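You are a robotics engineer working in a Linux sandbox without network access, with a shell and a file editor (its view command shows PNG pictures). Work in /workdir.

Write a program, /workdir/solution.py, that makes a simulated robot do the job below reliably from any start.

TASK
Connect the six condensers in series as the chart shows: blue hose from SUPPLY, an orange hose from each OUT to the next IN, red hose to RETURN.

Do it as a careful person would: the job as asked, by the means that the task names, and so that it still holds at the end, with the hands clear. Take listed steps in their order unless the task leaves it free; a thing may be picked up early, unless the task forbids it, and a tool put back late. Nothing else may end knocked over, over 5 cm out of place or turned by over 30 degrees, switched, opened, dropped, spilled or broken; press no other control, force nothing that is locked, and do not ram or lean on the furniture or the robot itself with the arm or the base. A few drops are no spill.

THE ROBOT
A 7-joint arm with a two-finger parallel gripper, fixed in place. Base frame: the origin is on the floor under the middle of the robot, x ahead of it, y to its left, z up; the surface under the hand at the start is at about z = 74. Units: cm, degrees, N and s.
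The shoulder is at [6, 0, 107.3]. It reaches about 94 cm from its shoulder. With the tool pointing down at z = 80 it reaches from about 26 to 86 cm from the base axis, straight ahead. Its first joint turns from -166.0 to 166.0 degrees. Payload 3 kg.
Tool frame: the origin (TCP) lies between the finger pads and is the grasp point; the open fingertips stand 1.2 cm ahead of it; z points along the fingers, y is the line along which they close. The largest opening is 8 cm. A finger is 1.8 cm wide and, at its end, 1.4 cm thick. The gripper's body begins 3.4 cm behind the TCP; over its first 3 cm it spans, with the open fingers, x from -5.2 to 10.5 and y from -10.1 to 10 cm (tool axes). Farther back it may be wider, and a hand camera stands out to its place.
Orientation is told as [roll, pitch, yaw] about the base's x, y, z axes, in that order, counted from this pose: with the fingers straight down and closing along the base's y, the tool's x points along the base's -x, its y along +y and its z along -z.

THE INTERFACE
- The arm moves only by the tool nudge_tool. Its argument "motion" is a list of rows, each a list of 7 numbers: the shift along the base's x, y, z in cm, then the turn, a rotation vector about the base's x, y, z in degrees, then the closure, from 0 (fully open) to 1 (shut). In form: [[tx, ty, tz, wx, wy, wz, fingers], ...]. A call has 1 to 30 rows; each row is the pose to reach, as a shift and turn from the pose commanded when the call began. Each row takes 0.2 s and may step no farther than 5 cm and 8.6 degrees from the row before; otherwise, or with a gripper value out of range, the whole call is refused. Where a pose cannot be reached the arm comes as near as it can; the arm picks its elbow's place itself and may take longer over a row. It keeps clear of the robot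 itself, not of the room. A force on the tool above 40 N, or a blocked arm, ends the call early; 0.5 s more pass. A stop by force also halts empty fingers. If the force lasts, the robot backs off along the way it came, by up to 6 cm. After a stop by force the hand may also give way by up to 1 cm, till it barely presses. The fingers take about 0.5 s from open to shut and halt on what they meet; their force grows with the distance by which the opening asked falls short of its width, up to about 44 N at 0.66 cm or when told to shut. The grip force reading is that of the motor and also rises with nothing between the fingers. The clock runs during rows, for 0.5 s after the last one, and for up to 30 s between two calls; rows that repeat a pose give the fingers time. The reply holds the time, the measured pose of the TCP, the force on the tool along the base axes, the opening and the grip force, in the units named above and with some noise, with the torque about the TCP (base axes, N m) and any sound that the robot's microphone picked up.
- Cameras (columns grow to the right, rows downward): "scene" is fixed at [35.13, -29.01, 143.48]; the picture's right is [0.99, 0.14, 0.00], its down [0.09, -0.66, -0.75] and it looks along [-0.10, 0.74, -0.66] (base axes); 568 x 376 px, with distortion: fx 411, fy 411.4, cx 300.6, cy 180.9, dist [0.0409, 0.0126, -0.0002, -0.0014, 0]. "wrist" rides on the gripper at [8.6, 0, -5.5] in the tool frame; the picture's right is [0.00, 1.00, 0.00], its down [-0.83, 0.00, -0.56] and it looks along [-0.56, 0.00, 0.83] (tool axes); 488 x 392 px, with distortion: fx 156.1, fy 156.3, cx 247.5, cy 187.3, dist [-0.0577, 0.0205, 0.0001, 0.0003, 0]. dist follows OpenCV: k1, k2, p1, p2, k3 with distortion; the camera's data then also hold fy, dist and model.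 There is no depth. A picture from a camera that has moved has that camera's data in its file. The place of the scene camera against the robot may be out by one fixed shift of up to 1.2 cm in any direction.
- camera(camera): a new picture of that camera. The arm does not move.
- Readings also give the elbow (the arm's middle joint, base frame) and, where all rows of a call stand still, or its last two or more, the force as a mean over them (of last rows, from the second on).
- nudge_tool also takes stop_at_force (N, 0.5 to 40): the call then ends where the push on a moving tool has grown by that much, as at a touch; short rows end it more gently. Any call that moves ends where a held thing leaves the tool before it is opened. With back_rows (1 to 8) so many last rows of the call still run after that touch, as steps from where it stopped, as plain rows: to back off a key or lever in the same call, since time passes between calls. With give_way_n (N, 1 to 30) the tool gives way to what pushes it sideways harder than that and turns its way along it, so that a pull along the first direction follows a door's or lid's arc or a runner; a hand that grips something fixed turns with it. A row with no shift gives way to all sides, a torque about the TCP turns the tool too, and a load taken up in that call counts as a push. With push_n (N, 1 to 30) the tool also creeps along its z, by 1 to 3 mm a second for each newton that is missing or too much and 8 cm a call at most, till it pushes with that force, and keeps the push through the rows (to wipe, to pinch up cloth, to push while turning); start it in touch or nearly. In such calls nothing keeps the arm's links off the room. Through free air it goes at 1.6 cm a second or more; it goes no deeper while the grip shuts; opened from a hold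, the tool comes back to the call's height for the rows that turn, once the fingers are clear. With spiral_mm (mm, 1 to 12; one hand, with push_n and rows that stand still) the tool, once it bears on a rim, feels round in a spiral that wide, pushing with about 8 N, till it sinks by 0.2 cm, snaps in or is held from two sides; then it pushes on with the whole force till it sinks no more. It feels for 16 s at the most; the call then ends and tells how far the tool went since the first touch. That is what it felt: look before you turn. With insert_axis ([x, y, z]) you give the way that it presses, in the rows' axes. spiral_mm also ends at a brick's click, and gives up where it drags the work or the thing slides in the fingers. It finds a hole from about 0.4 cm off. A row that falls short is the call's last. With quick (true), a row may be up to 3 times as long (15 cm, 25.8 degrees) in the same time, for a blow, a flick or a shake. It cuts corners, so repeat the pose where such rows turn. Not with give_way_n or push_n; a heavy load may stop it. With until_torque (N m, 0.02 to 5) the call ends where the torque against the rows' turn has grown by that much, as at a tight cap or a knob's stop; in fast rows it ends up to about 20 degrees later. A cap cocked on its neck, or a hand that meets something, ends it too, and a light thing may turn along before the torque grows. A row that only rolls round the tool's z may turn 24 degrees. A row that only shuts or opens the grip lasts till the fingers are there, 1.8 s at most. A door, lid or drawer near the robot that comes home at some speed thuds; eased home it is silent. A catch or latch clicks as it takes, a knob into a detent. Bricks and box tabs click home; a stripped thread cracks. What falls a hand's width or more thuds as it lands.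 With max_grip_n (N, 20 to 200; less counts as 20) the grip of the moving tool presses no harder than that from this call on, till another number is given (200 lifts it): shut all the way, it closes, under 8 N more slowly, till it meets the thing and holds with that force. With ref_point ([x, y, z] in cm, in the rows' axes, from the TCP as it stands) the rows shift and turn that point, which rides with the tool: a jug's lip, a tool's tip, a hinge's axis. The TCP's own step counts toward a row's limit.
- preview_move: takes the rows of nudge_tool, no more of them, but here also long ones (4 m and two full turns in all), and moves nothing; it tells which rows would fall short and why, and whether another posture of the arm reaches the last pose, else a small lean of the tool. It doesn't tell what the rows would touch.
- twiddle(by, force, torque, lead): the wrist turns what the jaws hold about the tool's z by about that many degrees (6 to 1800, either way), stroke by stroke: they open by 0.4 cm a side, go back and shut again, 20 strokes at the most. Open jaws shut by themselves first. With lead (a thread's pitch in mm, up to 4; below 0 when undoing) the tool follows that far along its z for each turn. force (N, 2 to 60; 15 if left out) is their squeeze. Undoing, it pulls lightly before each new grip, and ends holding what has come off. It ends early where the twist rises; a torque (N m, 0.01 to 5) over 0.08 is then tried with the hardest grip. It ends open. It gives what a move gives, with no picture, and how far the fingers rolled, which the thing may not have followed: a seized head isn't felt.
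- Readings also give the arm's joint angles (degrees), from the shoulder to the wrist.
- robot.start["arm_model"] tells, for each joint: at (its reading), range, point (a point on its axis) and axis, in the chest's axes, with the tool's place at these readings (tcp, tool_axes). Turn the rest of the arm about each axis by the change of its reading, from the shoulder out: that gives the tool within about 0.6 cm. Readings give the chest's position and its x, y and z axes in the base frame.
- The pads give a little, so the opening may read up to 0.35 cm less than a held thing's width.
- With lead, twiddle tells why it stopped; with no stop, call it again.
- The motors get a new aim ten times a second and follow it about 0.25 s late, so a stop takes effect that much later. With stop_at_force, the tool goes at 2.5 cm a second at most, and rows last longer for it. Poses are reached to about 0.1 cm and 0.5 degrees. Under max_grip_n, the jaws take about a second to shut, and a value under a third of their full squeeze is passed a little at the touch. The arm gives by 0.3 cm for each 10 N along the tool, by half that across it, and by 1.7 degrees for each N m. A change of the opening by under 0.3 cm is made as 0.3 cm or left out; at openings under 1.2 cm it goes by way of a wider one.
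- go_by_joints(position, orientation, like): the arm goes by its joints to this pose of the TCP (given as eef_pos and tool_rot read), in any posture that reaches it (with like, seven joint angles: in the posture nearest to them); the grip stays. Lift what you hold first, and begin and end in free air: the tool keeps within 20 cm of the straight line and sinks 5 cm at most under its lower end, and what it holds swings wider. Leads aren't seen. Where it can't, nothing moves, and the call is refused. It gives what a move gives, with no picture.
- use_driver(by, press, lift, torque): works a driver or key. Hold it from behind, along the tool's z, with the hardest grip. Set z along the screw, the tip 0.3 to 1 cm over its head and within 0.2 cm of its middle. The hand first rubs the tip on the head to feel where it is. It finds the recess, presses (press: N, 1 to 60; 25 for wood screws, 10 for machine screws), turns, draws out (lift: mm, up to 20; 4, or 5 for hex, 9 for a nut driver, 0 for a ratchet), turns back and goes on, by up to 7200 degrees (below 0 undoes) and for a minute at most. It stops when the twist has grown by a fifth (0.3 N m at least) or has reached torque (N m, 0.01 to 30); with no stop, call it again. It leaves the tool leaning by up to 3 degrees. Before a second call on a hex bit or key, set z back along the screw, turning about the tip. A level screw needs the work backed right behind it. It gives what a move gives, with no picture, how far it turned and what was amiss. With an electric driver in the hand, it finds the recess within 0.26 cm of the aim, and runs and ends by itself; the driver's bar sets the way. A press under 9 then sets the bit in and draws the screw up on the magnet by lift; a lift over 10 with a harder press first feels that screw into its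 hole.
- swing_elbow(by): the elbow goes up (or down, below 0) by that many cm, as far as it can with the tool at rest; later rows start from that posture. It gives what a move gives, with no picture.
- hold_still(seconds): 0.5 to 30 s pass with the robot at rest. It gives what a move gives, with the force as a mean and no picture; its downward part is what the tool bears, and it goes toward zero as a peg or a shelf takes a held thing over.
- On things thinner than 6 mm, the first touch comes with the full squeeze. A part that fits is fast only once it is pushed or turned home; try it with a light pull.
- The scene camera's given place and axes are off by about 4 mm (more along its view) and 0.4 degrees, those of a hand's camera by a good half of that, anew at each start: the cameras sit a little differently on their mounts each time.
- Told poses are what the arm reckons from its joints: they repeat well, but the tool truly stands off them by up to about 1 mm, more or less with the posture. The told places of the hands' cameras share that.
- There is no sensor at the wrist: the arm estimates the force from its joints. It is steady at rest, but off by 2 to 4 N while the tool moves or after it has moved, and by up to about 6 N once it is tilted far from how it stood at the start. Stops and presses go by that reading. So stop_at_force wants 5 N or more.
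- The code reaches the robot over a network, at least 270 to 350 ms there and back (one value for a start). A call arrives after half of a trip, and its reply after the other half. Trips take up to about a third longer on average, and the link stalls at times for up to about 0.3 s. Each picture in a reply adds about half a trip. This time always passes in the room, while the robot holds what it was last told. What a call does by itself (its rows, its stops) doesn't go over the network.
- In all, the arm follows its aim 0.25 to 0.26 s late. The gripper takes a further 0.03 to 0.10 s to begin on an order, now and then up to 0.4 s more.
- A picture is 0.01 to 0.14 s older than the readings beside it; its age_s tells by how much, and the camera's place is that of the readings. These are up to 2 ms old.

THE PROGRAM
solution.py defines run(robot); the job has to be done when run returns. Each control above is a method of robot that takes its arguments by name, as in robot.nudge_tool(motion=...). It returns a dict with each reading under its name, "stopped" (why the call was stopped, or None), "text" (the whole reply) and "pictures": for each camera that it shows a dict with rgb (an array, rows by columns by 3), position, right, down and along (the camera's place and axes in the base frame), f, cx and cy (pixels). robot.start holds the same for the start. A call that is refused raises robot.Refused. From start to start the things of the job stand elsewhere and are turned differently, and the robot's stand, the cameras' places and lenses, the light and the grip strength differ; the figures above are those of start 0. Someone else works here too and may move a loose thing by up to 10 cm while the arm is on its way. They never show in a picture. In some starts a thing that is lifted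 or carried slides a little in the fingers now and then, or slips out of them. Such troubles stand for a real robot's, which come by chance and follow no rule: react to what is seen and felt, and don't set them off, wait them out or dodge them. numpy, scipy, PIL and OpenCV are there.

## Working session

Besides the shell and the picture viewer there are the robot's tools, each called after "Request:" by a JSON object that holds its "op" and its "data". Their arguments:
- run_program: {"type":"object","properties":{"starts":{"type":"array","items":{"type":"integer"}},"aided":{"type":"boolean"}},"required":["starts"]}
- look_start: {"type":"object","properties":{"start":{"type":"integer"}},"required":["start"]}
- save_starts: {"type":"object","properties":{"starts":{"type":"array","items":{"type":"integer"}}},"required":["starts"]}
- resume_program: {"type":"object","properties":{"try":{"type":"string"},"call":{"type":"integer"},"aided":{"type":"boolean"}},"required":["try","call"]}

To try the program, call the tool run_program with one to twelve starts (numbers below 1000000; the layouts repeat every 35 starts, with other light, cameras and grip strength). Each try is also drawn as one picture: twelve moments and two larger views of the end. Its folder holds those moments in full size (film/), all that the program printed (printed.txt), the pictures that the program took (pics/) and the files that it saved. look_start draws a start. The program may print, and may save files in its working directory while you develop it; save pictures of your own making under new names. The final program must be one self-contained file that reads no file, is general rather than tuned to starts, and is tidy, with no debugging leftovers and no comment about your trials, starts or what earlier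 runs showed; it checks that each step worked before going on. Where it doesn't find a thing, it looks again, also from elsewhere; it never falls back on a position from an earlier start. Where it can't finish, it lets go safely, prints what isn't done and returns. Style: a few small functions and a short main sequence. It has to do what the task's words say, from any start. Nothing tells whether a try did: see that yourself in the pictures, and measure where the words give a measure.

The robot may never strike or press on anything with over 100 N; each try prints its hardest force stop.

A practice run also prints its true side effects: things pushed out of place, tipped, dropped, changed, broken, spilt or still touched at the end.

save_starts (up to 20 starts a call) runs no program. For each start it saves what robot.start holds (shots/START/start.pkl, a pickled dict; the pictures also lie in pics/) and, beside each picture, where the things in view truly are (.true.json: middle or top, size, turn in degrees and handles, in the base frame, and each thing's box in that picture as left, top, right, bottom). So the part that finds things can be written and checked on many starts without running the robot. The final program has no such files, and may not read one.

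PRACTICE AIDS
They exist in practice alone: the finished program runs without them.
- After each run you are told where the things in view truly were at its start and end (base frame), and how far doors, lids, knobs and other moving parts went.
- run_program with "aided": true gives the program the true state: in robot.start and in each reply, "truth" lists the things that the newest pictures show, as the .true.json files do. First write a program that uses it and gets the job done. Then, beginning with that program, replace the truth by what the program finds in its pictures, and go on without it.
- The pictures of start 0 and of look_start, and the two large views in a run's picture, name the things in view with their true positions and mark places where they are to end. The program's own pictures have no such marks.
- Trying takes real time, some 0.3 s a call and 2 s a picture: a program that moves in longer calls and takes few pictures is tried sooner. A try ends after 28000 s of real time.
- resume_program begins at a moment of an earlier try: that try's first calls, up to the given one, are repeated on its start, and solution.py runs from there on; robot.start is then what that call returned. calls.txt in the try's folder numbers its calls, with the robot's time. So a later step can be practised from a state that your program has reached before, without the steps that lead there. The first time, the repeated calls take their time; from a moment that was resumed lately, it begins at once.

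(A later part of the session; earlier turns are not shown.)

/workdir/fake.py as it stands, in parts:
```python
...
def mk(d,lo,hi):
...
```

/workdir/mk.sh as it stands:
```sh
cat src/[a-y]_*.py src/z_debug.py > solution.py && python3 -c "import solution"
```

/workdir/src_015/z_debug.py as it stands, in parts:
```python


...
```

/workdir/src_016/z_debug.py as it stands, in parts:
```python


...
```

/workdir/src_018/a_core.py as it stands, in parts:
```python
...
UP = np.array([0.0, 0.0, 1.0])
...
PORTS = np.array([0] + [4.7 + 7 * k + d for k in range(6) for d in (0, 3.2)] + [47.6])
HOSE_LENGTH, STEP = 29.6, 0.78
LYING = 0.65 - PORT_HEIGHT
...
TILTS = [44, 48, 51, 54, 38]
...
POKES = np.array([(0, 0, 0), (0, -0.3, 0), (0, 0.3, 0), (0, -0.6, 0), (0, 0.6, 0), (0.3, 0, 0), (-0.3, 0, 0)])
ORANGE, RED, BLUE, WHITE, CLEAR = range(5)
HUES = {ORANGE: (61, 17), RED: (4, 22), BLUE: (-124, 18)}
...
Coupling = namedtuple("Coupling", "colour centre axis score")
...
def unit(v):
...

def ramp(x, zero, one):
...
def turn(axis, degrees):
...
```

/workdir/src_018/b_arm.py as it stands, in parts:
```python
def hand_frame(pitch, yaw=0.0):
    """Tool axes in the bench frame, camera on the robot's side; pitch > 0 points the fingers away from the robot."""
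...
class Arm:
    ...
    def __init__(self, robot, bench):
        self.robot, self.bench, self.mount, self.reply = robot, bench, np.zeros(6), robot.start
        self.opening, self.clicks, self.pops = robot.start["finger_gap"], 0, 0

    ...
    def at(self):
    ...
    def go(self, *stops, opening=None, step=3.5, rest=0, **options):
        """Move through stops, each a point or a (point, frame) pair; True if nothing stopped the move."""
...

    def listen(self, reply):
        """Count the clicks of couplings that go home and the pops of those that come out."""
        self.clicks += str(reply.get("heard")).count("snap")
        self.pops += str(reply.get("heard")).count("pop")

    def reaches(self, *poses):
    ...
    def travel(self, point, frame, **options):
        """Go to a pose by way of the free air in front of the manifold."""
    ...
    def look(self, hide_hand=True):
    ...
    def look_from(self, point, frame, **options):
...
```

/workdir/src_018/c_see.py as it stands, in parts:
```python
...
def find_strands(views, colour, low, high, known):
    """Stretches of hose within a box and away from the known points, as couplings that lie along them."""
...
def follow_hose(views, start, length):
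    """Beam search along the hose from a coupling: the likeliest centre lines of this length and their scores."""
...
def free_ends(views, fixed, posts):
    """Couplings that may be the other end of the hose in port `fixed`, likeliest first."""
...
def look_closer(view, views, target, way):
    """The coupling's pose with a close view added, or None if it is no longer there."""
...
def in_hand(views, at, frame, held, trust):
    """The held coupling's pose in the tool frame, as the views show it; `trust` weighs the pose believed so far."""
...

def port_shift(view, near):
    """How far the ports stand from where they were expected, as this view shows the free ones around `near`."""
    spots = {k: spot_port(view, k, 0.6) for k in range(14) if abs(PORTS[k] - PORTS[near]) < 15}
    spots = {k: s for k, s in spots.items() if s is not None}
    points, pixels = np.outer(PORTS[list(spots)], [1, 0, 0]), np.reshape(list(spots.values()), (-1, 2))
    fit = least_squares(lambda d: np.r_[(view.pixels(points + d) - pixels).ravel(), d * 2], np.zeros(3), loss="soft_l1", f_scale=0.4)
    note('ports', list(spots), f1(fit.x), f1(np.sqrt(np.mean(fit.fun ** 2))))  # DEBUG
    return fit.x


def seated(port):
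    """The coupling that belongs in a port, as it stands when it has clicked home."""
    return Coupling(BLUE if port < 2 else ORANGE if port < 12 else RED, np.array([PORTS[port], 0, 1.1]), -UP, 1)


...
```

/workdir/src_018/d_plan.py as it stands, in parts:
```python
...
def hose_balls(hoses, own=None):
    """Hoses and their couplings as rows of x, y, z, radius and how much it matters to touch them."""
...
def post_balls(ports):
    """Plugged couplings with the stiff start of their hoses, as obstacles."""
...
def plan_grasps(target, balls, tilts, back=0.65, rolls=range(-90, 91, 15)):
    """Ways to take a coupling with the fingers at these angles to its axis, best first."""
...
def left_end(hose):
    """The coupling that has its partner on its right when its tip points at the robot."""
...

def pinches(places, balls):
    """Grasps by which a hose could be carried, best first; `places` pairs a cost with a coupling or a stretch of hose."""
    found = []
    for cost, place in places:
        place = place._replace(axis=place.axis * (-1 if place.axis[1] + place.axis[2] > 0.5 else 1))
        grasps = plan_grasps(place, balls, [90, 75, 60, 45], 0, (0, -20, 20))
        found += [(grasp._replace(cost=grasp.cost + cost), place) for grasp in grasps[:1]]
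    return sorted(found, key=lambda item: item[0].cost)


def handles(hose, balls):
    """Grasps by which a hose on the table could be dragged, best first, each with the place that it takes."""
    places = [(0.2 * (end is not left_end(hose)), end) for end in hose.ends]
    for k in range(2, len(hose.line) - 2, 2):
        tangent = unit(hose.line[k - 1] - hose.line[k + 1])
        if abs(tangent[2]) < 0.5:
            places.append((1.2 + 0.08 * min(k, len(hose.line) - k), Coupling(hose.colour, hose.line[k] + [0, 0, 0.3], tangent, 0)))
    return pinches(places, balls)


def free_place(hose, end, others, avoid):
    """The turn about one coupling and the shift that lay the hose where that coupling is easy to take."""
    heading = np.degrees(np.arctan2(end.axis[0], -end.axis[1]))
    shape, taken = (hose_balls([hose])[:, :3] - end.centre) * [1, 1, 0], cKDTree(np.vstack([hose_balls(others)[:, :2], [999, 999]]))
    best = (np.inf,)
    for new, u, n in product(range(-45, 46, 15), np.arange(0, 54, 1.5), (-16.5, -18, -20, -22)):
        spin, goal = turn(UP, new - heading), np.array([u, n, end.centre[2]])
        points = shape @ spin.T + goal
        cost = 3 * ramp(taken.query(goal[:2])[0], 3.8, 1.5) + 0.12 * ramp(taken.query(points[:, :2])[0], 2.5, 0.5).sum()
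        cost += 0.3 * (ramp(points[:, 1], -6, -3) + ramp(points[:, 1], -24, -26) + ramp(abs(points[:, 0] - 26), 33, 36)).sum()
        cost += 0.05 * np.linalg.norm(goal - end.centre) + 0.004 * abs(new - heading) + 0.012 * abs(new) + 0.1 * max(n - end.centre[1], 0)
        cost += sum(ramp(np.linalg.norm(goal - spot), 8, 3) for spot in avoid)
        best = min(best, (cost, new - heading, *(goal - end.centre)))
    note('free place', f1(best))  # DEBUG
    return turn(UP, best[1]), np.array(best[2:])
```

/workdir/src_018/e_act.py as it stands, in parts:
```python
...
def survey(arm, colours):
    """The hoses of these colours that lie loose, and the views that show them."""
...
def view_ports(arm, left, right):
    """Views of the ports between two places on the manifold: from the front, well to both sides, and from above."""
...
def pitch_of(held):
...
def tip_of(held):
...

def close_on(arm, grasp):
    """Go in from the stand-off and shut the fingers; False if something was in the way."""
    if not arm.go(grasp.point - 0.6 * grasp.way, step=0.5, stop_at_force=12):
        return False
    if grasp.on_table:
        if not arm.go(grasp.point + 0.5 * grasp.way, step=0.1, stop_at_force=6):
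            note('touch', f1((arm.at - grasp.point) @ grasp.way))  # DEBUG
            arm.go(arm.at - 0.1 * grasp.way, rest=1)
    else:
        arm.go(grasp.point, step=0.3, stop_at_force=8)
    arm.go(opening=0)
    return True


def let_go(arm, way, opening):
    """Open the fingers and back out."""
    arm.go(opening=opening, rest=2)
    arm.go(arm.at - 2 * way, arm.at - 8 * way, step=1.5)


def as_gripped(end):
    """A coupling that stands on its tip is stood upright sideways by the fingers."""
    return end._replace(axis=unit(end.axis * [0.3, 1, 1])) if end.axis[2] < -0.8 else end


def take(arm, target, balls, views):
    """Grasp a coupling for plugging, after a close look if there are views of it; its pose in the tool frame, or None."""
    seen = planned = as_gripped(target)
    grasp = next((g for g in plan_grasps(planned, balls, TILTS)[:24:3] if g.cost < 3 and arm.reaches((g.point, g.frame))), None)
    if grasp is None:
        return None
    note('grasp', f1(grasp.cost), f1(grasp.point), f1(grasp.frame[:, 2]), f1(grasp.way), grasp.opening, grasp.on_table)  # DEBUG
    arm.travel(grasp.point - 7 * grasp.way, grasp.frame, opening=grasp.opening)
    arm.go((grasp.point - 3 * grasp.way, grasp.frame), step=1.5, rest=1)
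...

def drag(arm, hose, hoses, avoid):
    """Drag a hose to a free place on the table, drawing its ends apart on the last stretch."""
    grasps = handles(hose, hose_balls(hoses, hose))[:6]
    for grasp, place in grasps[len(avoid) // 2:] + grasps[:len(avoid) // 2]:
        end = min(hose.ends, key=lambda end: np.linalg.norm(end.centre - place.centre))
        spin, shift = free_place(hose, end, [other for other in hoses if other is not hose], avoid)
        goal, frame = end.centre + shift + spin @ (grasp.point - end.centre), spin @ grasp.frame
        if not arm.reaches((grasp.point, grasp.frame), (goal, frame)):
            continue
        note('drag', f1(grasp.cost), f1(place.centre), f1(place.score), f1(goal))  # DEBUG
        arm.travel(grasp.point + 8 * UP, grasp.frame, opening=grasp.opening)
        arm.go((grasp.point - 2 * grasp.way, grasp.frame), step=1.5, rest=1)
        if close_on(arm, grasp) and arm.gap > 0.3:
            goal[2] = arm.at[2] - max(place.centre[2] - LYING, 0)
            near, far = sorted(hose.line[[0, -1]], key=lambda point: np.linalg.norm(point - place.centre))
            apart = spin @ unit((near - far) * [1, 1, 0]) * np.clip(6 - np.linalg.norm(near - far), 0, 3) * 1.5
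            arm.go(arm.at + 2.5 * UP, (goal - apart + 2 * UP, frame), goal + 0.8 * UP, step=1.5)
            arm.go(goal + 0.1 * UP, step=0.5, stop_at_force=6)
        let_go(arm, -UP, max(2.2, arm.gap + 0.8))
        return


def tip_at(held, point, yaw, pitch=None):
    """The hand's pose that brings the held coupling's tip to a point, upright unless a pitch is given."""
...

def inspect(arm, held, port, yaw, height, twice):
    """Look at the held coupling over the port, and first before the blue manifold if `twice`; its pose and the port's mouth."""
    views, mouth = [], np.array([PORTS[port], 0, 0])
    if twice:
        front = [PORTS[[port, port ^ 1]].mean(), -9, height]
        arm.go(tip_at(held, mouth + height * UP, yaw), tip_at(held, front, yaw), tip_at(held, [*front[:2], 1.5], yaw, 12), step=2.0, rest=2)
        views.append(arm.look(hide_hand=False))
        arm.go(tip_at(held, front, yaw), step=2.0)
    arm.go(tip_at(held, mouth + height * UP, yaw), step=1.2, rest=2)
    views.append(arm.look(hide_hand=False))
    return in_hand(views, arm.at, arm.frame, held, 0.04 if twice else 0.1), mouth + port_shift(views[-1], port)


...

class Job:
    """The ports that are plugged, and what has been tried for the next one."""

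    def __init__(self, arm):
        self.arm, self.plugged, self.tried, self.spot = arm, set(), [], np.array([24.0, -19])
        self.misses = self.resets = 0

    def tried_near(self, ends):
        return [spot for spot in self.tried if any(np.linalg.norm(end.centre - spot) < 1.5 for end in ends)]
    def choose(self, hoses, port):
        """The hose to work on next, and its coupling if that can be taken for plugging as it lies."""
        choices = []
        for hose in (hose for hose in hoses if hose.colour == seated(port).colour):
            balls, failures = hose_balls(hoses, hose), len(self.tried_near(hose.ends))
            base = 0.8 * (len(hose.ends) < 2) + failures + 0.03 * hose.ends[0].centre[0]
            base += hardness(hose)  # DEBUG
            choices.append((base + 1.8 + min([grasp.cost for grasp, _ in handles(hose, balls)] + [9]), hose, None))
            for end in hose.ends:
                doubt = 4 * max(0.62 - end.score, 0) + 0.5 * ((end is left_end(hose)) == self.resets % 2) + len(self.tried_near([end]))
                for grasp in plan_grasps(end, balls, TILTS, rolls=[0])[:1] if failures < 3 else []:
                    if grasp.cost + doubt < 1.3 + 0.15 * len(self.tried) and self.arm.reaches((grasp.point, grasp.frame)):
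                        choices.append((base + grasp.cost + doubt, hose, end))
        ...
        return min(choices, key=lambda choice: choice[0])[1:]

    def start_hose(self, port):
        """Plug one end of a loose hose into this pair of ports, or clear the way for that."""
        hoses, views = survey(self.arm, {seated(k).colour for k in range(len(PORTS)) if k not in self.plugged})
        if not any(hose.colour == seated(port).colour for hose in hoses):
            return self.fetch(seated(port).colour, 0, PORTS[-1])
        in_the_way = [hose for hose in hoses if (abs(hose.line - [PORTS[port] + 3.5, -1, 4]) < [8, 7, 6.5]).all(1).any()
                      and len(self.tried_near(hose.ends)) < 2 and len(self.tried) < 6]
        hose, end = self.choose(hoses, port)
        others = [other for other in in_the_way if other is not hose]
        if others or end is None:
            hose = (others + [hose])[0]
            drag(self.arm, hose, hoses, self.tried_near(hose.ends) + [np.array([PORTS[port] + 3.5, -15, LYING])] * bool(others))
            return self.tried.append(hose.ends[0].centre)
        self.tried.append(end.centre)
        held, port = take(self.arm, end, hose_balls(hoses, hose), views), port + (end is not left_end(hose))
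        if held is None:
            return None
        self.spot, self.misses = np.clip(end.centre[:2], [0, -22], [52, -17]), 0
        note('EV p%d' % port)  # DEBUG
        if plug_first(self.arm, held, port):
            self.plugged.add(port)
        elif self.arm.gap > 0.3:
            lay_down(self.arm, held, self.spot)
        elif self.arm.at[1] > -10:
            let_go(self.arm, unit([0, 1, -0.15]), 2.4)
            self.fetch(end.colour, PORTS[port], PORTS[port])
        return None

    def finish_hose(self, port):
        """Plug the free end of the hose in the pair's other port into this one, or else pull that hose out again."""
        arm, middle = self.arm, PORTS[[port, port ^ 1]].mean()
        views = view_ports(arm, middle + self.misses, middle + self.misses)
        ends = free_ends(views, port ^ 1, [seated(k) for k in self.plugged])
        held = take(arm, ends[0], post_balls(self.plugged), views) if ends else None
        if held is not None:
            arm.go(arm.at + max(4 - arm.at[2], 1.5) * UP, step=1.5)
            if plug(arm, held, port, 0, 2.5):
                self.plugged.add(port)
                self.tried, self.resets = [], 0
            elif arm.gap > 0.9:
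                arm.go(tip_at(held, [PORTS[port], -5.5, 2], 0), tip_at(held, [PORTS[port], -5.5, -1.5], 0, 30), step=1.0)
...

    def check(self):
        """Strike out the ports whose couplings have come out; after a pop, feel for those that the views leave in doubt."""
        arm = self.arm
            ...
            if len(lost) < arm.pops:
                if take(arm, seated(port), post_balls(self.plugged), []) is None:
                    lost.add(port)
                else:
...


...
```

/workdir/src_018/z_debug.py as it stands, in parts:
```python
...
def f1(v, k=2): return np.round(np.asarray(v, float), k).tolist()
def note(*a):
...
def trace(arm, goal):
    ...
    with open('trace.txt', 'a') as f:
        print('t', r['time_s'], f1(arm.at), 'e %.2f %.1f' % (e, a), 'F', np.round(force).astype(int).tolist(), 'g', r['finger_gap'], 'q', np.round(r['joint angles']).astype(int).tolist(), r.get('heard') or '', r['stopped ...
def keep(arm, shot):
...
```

```bash
cd /workdir; python3 - <<'EOF'
import re
def sub(f,a,b,n=1):
    s=open(f).read(); assert s.count(a)>=1,(f,a); open(f,'w').write(s.replace(a,b) if n==0 else s.replace(a,b,n))
def cut(f,a,b,new):
    s=open(f).read(); i=s.index(a); j=s.index(b,i); open(f,'w').write(s[:i]+new+s[j:])
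A,B,C,D,E=['src/'+x+'.py' for x in ('a_core','b_arm','c_see','d_plan','e_act')]
cut(A,'POKES =','ORANGE, RED','''POKES = np.array([(0, 0), (0, -0.3), (0, 0.3), (0.15, 0), (0, 0.6), (0, -0.6), (0, 0.9), (0, 1.2), (0, -0.9), (-0.3, 0)])
''')
cut(C,'def port_shift','def seated','')
sub(B,'self.opening, self.clicks, self.pops = robot.start["finger_gap"], 0, 0','self.opening, self.held, self.clicks, self.pops = robot.start["finger_gap"], None, 0, 0')
sub(B,'''    def listen(self''','''    def grip(self):
        """Shut the fingers gently, and squeeze only if what they meet is as wide as a coupling; True if it is."""
        self.go(opening=0, max_grip_n=20)
        if 0.9 < self.gap < 1.45:
            self.go(max_grip_n=200)
        return 0.9 < self.gap < 1.35

    def listen(self''')
cut(E,'def close_on','def let_go','''def close_in(arm, grasp):
    """Go in from the stand-off; False if something was in the way."""
    if not arm.go(grasp.point - 0.6 * grasp.way, step=0.5, stop_at_force=12):
        return False
    if not grasp.on_table:
        arm.go(grasp.point, step=0.3, stop_at_force=8)
    elif not arm.go(grasp.point + 0.5 * grasp.way, step=0.1, stop_at_force=6):
        note('touch', f1((arm.at - grasp.point) @ grasp.way))  # DEBUG
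        arm.go(arm.at - 0.1 * grasp.way, rest=1)
    return True


''')
cut(E,'def take(','def drag(','''def firm(held):
    """Whether a coupling lies in the fingers well enough to be plugged in."""
    return 22 < pitch_of(held) < 68 and tip_of(held) @ held.axis > 1.95 and np.cross(held.axis, held.centre)[1] > -1.3


def take(arm, target, balls, views):
    """Grasp a coupling for plugging, after a close look if there are views of it; True if it is held."""
    seen = planned = as_gripped(target)
    grasp = next((g for g in plan_grasps(planned, balls, TILTS)[:24:3] if g.cost < 3 and arm.reaches((g.point, g.frame))), None)
    if grasp is None:
        return False
    note('grasp', f1(grasp.cost), f1(grasp.point), f1(grasp.frame[:, 2]), f1(grasp.way), grasp.opening, grasp.on_table)  # DEBUG
    arm.travel(grasp.point - 7 * grasp.way, grasp.frame, opening=grasp.opening)
    arm.go((grasp.point - 3 * grasp.way, grasp.frame), step=1.5, rest=1)
    if views:
        seen = look_closer(arm.look(), views, target, grasp.way)
    if seen is not None:
        seen = as_gripped(seen)
        spin = Rotation.align_vectors([seen.axis], [planned.axis])[0].as_matrix()
        grasp = grasp._replace(point=seen.centre + spin @ (grasp.point - planned.centre), frame=spin @ grasp.frame, way=spin @ grasp.way)
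    for again in (True, False) if seen is not None else ():
        arm.go((grasp.point - 1.8 * grasp.way, grasp.frame), opening=grasp.opening, step=1.0, rest=1)
        if not (close_in(arm, grasp) and arm.grip()):
            break
        arm.held = held = held_as(arm, seen)
        note('held', f1(held.centre), f1(held.axis))  # DEBUG
        if target.centre[2] > -1.5:
            return True
        arm.held = in_hand([arm.look(hide_hand=False)], arm.at, arm.frame, held, 0.03)
        slid = (arm.held.centre - held.centre) @ held.axis
        if firm(arm.held) and (slid > -0.25 or not again):
            return True
        arm.go(opening=grasp.opening, rest=1)
        grasp, seen = grasp._replace(point=grasp.point + 1.2 * slid * seen.axis), seen._replace(centre=seen.centre + 1.2 * slid * seen.axis)
    let_go(arm, grasp.way, grasp.opening)
    return False


''')
sub(E,'def as_gripped','''def held_as(arm, end):
    """A coupling between the shut fingers, in the tool frame."""
    return end._replace(centre=(end.centre - arm.at) @ arm.frame * [1, 0, 1], axis=unit(end.axis @ arm.frame * [1, 0, 1]))


def as_gripped''')
sub(E,'''        if close_on(arm, grasp) and arm.gap > 0.3:''','''        if close_in(arm, grasp) and arm.go(opening=0, max_grip_n=20) and arm.gap > 0.3:''')
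sub(E,'arm.go(arm.at + 2.5 * UP, (goal - apart + 2 * UP, frame), goal + 0.8 * UP, step=1.5)','arm.go(arm.at + 4 * UP, (goal - apart + 3 * UP, frame), goal + 0.8 * UP, step=1.5)')
cut(E,'def inspect','class Job','''def at_port(port, yaw, height=1.75):
    """The hand's pose for holding a coupling that stands in a port."""
    return turn(UP, yaw) @ [0, -0.65, height] + [PORTS[port], 0, 0], hand_frame(48, yaw)


def inspect(arm, port, yaw, height, twice):
    """See how the coupling lies in the fingers: over the port, and first before the blue manifold if `twice`."""
    views, over, held = [], [PORTS[port], 0, height], arm.held
    if twice:
        front = [PORTS[[port, port ^ 1]].mean(), -9, height]
        arm.go(tip_at(held, over, yaw), tip_at(held, front, yaw), tip_at(held, [*front[:2], 1.5], yaw, 12), step=2.0, rest=2)
        views.append(arm.look(hide_hand=False))
        arm.go(tip_at(held, front, yaw), step=2.0)
    arm.go(tip_at(held, over, yaw), step=1.2, rest=2)
    views.append(arm.look(hide_hand=False))
    arm.held = in_hand(views, arm.at, arm.frame, held, 0.04 if twice else 0.1)


def find_hole(arm, touch, frame, yaw):
    """Set the tip down around the place where the port should be, till it sinks in; the height last aimed at, or None."""
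    for offset in POKES @ turn(UP, yaw).T[:2]:
        if not arm.go((touch + offset + 0.5 * UP, frame), step=0.3, rest=1) or np.linalg.norm(arm.at - touch - offset) > 0.9:
            return None
        arm.go(arm.at - 1.1 * UP, step=0.15, rest=2)
        note('poke', f1(offset), f1(arm.at - touch))  # DEBUG
        level, sent = arm.at[2], 1.1
        if level < touch[2] - 0.17:
            sent += 0.7
            if not arm.go(arm.at - 0.7 * UP, step=0.12, rest=2) or arm.at[2] < level - 0.13:
                return touch[2] - 1.3
        rise = np.clip(level - touch[2] + 0.03, -0.4, 0.5)
        touch = touch + rise * UP
        arm.go(arm.at + (sent + rise) * UP, step=0.4)
    return None


def push_home(arm, port, yaw, aim):
    """Push on into the port; if the coupling sticks, take it higher up and rock it. True once it has clicked home."""
    clicks, pushes = arm.clicks, [(0.55, 0)]
    for again in (True, True, False):
        for deeper, rock in pushes:
            frame, deeper = turn(arm.frame[:, 1], -rock) @ arm.frame, min(deeper, aim - 0.55)
            free = arm.go((arm.at + (arm.frame - frame) @ tip_of(arm.held) - deeper * UP, frame), step=0.12, rest=2)
            aim = aim - deeper if free else arm.at[2]
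            note('push', f1(aim), f1(arm.at[2]))  # DEBUG
            if arm.clicks > clicks or not free:
                break
        arm.go(arm.at + (arm.at[2] - aim - 0.15) * UP, step=0.4)
        if arm.clicks > clicks or not again or arm.gap < 0.9:
            break
        note('EV regrip')  # DEBUG
        arm.go(opening=1.7, rest=1)
        arm.go(at_port(port, yaw, 2.4), step=0.3, rest=1)
        if not arm.grip():
            break
        arm.held = held_as(arm, seated(port)._replace(centre=np.array([PORTS[port], 0, 1.6])))
        aim, pushes = arm.at[2], [(1.1, 0), (0.35, 0), (0.1, 4), (0.1, -8), (0.1, 8)]
    return arm.clicks > clicks


def plug(arm, port, yaw, height):
    """Bring the held coupling over the port at this height, feel for the hole and push; True once it has clicked home."""
    for attempt in range(3):
        inspect(arm, port, yaw, height, attempt > 0)
        if arm.gap < 0.9 or attempt and not firm(arm.held):
            break
        touch, frame = tip_at(arm.held, [PORTS[port], 0, 0], yaw, min(pitch_of(arm.held) + 1, 58))
        clicks, pops = arm.clicks, arm.pops
        arm.go((touch + UP, frame), step=1.0)
        aim = find_hole(arm, touch, frame, yaw)
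        if aim is not None and arm.clicks == clicks:
            push_home(arm, port, yaw, aim)
        if arm.clicks - clicks > arm.pops - pops:
            return True
        arm.go(arm.at + 1.8 * UP, step=0.5)
    return False


def lay_down(arm, spot):
    """Carry a hose away from the manifold and put it on the table, tips toward the robot."""
    frame = hand_frame(pitch_of(arm.held) - 90)
    point = np.r_[spot, LYING + 0.3] - frame @ arm.held.centre
    arm.go(np.r_[arm.at[:2], max(arm.at[2], 12)], np.array([arm.at[0], -14, max(arm.at[2], 12)]), step=2.0)
    arm.go((point + [0, 4, 14], frame), point + [0, 3, 6], step=2.5)
    arm.go(point, step=1.0, stop_at_force=8)
    let_go(arm, -UP, max(2.4, arm.gap + 1))


def plug_first(arm, port, yaw):
    """Plug in a hose that hangs by one end, coming in low so that the free end trails toward the robot."""
    way = [(np.clip(arm.at[0], 0, 50), -14, 11)] + [turn(UP, yaw) @ [0, n, z] + [PORTS[port], 0, 0] for n, z in ((-14, 11), (-10, 7), (-10, 1.5), (-2, 1.5))]
    poses = [tip_at(arm.held, point, yaw) for point in way]
    return (arm.go(np.r_[arm.at[:2], 10], step=2.0) and arm.go(*poses[:2], step=2.5) and arm.go(*poses[2:], step=1.5)
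            and plug(arm, port, yaw, 1.5))


def spin_in_port(arm, port, yaw, strokes):
    """Turn the held coupling round in its port, stroke by stroke, and let go; a stroke is a pair of the hand's yaws."""
    for start, end in strokes:
        arm.go(opening=2.0, rest=1)
        arm.go(*[at_port(port, step) for step in np.linspace(yaw, start, 9)], rest=1)
        arm.go(opening=0, max_grip_n=20)
        arm.go(*[at_port(port, step) for step in np.linspace(start, end, 9)[1:]])
        yaw = end
    arm.go(opening=2.6, rest=1)
    let_go(arm, turn(UP, yaw) @ unit([0, 1, -0.15]), 2.6)


''')
sub(E,'''            base += hardness''','''            base += 0.6 * any(lies_over(other, hose) for other in hoses if other is not hose)
            base += hardness''')
sub(E,'0.5 * ((end is left_end(hose)) == self.resets % 2)','0.4 * ((end is left_end(hose)) != self.resets // 2 % 2)')
cut(E,'    def start_hose','    def check','''    def start_hose(self, port):
        """Plug one end of a loose hose into this pair of ports, or clear the way for that."""
        arm, colour = self.arm, seated(port).colour
        hoses, views = survey(arm, {seated(k).colour for k in range(len(PORTS)) if k not in self.plugged})
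        if not any(hose.colour == colour for hose in hoses):
            return self.fetch(colour, views, [-15, -33, -4.6], [65, -4.5, -2.5]) or self.fetch_stray(colour, 0, PORTS[-1])
        hose, end = self.choose(hoses, port)
        in_the_way = [other for other in hoses if other is not hose and len(self.tried) < 3
                      and (abs(other.line - [PORTS[port] + 2.5, 0, 5]) < [6.5, 5.5, 5.5]).all(1).any()]
        if in_the_way or end is None:
            hose = (in_the_way + [hose])[0]
            drag(arm, hose, hoses, self.tried_near(hose.ends))
            return self.tried.append(hose.ends[0].centre)
        self.tried.append(end.centre)
        if take(arm, end, hose_balls(hoses, hose), views):
            self.spot = np.clip(end.centre[:2], [0, -22], [52, -17])
            if end is left_end(hose):
                self.seat(port + 1, -15, [(40, -15)] * 2)
            else:
                self.seat(port, 40, [(-10, 40)] * 2)
        return None

    def seat(self, port, yaw, strokes):
        """Plug in the held end of a loose hose and spin it, which swings the free end to the front and any coil to the back."""
        arm, self.misses = self.arm, 0
        note('EV p%d' % port)  # DEBUG
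        if plug_first(arm, port, yaw):
            self.plugged.add(port)
            spin_in_port(arm, port, yaw, strokes)
        elif arm.gap > 0.3:
            lay_down(arm, self.spot)
        elif arm.at[1] > -10:
            let_go(arm, unit([0, 1, -0.15]), 2.4)
            self.fetch_stray(seated(port).colour, PORTS[port], PORTS[port])

    def finish_hose(self, port):
        """Plug the free end of the hose in the pair's other port into this one, or else pull that hose out again."""
        arm, middle = self.arm, PORTS[[port, port ^ 1]].mean()
        views = view_ports(arm, middle + self.misses, middle + self.misses)
        ends = free_ends(views, port ^ 1, [seated(k) for k in self.plugged])
        if ends and take(arm, ends[0], post_balls(self.plugged), views):
            arm.go(arm.at + max(4 - arm.at[2], 1.5) * UP, step=1.5)
            if plug(arm, port, 0, 2.0):
                self.plugged.add(port)
                self.tried, self.resets = [], 0
            elif arm.gap > 0.9:
                arm.go(tip_at(arm.held, [PORTS[port], -5.5, 2], 0), tip_at(arm.held, [PORTS[port], -5.5, -1.5], 0, 30), step=1.0)
            let_go(arm, unit([0, 1, -0.15]), 2.0)
        self.misses += 1 if ends else 2
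        if port not in self.plugged and self.misses > 2 and not arm.pops:
            self.unplug(port ^ 1)

    def pinch_and_lift(self, grasp, height, force):
        """Shut the fingers on what is at the grasp and lift it with no more than this force; True if it came along."""
        arm = self.arm
        arm.travel(grasp.point - 7 * grasp.way, grasp.frame, opening=grasp.opening)
        arm.go(grasp.point - 1.8 * grasp.way, step=1.5)
        if close_in(arm, grasp) and (arm.grip() or arm.gap > 0.3):
            if arm.go(arm.at + height * UP, step=0.6, stop_at_force=force, max_grip_n=200):
                return True
        let_go(arm, grasp.way, max(2.4, arm.gap + 1))
        return False

    def unplug(self, port):
        """Pull the plugged end out again: by turns to come in anew from the front, and to begin over from the table."""
        note('EV unplug')  # DEBUG
        arm, self.resets = self.arm, self.resets + 1
        grasp = plan_grasps(seated(port), post_balls(self.plugged - {port}), TILTS)[0]
        if self.pinch_and_lift(grasp, 9, 28):
            self.plugged.discard(port)
            arm.pops = max(arm.pops - 1, 0)
            arm.held = held_as(arm, seated(port)._replace(centre=seated(port).centre + 9 * UP))
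            if self.resets % 2 and arm.gap < 1.35:
                self.seat(port, 0, [(-15, 30)] if port % 2 else [(35, -10)])
            else:
                lay_down(arm, self.spot)

    def fetch(self, colour, views, low, high):
        """Pinch a stretch of loose hose within a box and lay it on the open table; True if one was tried."""
        known = [follow_hose(views, seated(k), HOSE_LENGTH / 2)[0][0] for k in self.plugged]
        strands = find_strands(views, colour, low, high, np.reshape(known, (-1, 3)))
        grasps = pinches([(2 * (1 - strand.score) + len(self.tried_near([strand])), strand) for strand in strands], post_balls(self.plugged))
        note('EV fetch%d' % len(grasps), [(f1(s.centre, 0), f1(s.score)) for _, s in grasps[:1]])  # DEBUG
        for grasp, strand in grasps[:5]:
            if grasp.cost < 3 and self.arm.reaches((grasp.point, grasp.frame)):
                self.tried.append(strand.centre)
                self.arm.held = Coupling(colour, np.array([0.2, 0, 0.7]), unit([1, 0, 1]), 0)
                if self.pinch_and_lift(grasp, 18, 7):
                    lay_down(self.arm, self.spot)
                return True
        return False

    def fetch_stray(self, colour, left, right):
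        """Bring a loose hose that lies on or behind the manifold back to the table."""
        return self.fetch(colour, view_ports(self.arm, left, right), [left - 12, -3.5, 0], [right + 14, 7, 10])

''')
sub(E,'if take(arm, seated(port), post_balls(self.plugged), []) is None:','if not take(arm, seated(port), post_balls(self.plugged), []):')
sub(D,'def pinches','''def lies_over(upper, lower):
    offsets = upper.line[:, None] - lower.line
    return ((np.linalg.norm(offsets[..., :2], axis=2) < 0.7) & (offsets[..., 2] > 0.2)).any()


def pinches''')
cut(D,'def free_place',"    note('free place'",'''def free_place(hose, end, others, avoid):
    """The turn about one coupling and the shift that lay the hose where that coupling is easy to take."""
    heading = np.degrees(np.arctan2(end.axis[0], -end.axis[1]))
    shape, taken = hose_balls([hose])[:, :3] - end.centre, cKDTree(np.vstack([hose_balls(others)[:, :2], [999, 999]]))
    blue = cKDTree([other.centre[:2] for some in others for other in some.ends if other.colour == BLUE] + [[999, 999]])
    best = (np.inf,)
    for new, u, n in product(range(-45, 46, 15), np.arange(-6, 57, 1.5), (-16.5, -18, -20, -22, -24)):
        spin, goal = turn(UP, new - heading), np.array([u, n, end.centre[2]])
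        points = shape @ spin.T + goal
        cost = 3 * ramp(taken.query(goal[:2])[0], 3.8, 1.5) + 0.08 * ramp(taken.query(points[:, :2])[0], 2.5, 0.5).sum()
        cost += 4 * ramp(blue.query(points[:, :2])[0].min(), 4, 1.5) + 0.3 * ramp(points[:, 1] + 3 * (points[:, 2] > -1.5), -6, -3).sum()
        cost += 0.3 * (ramp(points[:, 1], -25, -27) + ramp(abs(points[:, 0] - 26), 33, 36)).sum()
        cost += 0.1 * abs(u - end.centre[0]) + 0.04 * (end.centre[1] - n) + 0.2 * max(n - end.centre[1], 0)
        cost += 0.004 * abs(new - heading) + 0.012 * abs(new) + sum(ramp(np.linalg.norm(goal - spot), 6, 2) for spot in avoid)
        best = min(best, (cost, new - heading, *(goal - end.centre)))
''')
sub(D,'places = [(0.2 * (end is not left_end(hose)), end) for end in hose.ends]','places = [(0.2 * (end is left_end(hose)), end) for end in hose.ends]')
sub('src/z_debug.py',"'g', r['finger_gap'],","'g', r['finger_gap'], round(r['grasp_force']),")
EOF
cat > f2.py <<'EOF'
from fake import *
r,j=mk('runs/018_start18',13,19); v=[j.arm.look_from([u,-14-3*(k%2),13],hand_frame(-12+18*(k%2))) for k,u in enumerate(range(-5,56,12))]
attempt('table blue',lambda:j.fetch(BLUE,v,[-15,-33,-4.6],[65,-4.5,-2.5]))
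r.range=(19,33); attempt('stray blue',lambda:j.fetch_stray(BLUE,0,47.6))
r,j=mk('runs/018_start18',7,13); attempt('start',lambda:j.start_hose(0))
r,j=mk('runs/018_start12',7,13); attempt('start',lambda:j.start_hose(0))
r,j=mk('runs/018_start9',7,16); r.snap=True; attempt('start',lambda:j.start_hose(0))
r.range=(16,23); j.plugged={0}; attempt('finish',lambda:j.finish_hose(1)); j.plugged={0}
attempt('unplug',lambda:j.unplug(0));j.plugged={0};attempt('unplug',lambda:j.unplug(0))
print(firm(Coupling(0,np.array([-.19,0,1.07]),unit([.72,0,.7]),0)),firm(Coupling(0,np.array([-.68,0,1.55]),unit([.72,0,.7]),0)))
EOF
python3 f2.py 2>&1 | cut -c1-200 | grep -v "^# push\|^# poke"
```

```text
===== table blue
# EV fetch6 [([21.0, -13.0, -4.0], 0.75)]
-> True
1 s
===== stray blue
# EV fetch5 [([6.0, -4.0, 0.0], 0.67)]
-> True
1 s
===== start
# choices [(2.31, False, [13.0, -16.0, -4.0]), (1.08, True, [13.0, -16.0, -4.0]), (0.61, True, [17.0, -15.0, -4.0])]
# free place [0.98, 37.29, -3.83, -11.17, 0.0]
# drag 0.32 [-2.17, -10.83, -4.06] 0.68 [-6.0, -22.0, -3.46]
-> None
19 s
===== start
# choices [(3.04, False, [11.0, -14.0, -4.0]), (2.02, True, [11.0, -14.0, -4.0])]
# free place [1.69, 11.41, -0.55, -8.2, 0.0]
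# drag 0.32 [2.05, -15.8, -4.14] 0.75 [1.86, -23.95, -3.35]
-> None
26 s
===== start
# choices [(2.31, False, [13.0, -20.0, -4.0]), (0.61, True, [13.0, -20.0, -4.0]), (1.01, True, [9.0, -20.0, -4.0])]
# grasp 0.22 [13.22, -19.53, -3.23] [-0.09, -0.66, -0.74] [0.0, 0.0, -1.0] 2.6 True
# close [13.13, -20.17, -4.12] [-0.14, -0.99, -0.0] -> [13.13, -20.17, -4.12] [-0.14, -0.99, -0.0] [13.07, -20.12, -4.09] 0.14
-> None
25 s
===== finish
# candidate [4.1, -4.2, -1.7] [-0.2, -0.1, -1.0] 0.76 -0.64 True
# grasp 0.12 [4.04, -4.99, -0.9] [0.01, 0.6, -0.8] [0.07, 0.99, -0.12] 2.6 True
# close [4.06, -4.19, -1.65] [-0.16, -0.12, -0.98] -> [4.06, -4.21, -1.64] [-0.16, -0.12, -0.98] [4.1, -4.49, -1.64] 0.83
# held [0.18, 0.0, 0.73] [0.69, -0.0, 0.72]
# in hand [0.18, 0.0, 0.73] [0.69, -0.0, 0.72] -> [0.22, -0.04, 0.69] 46.86 1.03
# in hand [0.22, -0.04, 0.69] [0.73, 0.0, 0.68] -> [0.62, 0.0, 1.14] 47.48 1.1
-> None
8 s
===== unplug
# EV unplug
# EV p0
# in hand [0.25, -0.0, 0.66] [0.69, 0.0, 0.72] -> [0.29, 0.0, 0.71] 43.89 1.1
-> None
0 s
===== unplug
# EV unplug
-> None
0 s
True False
```

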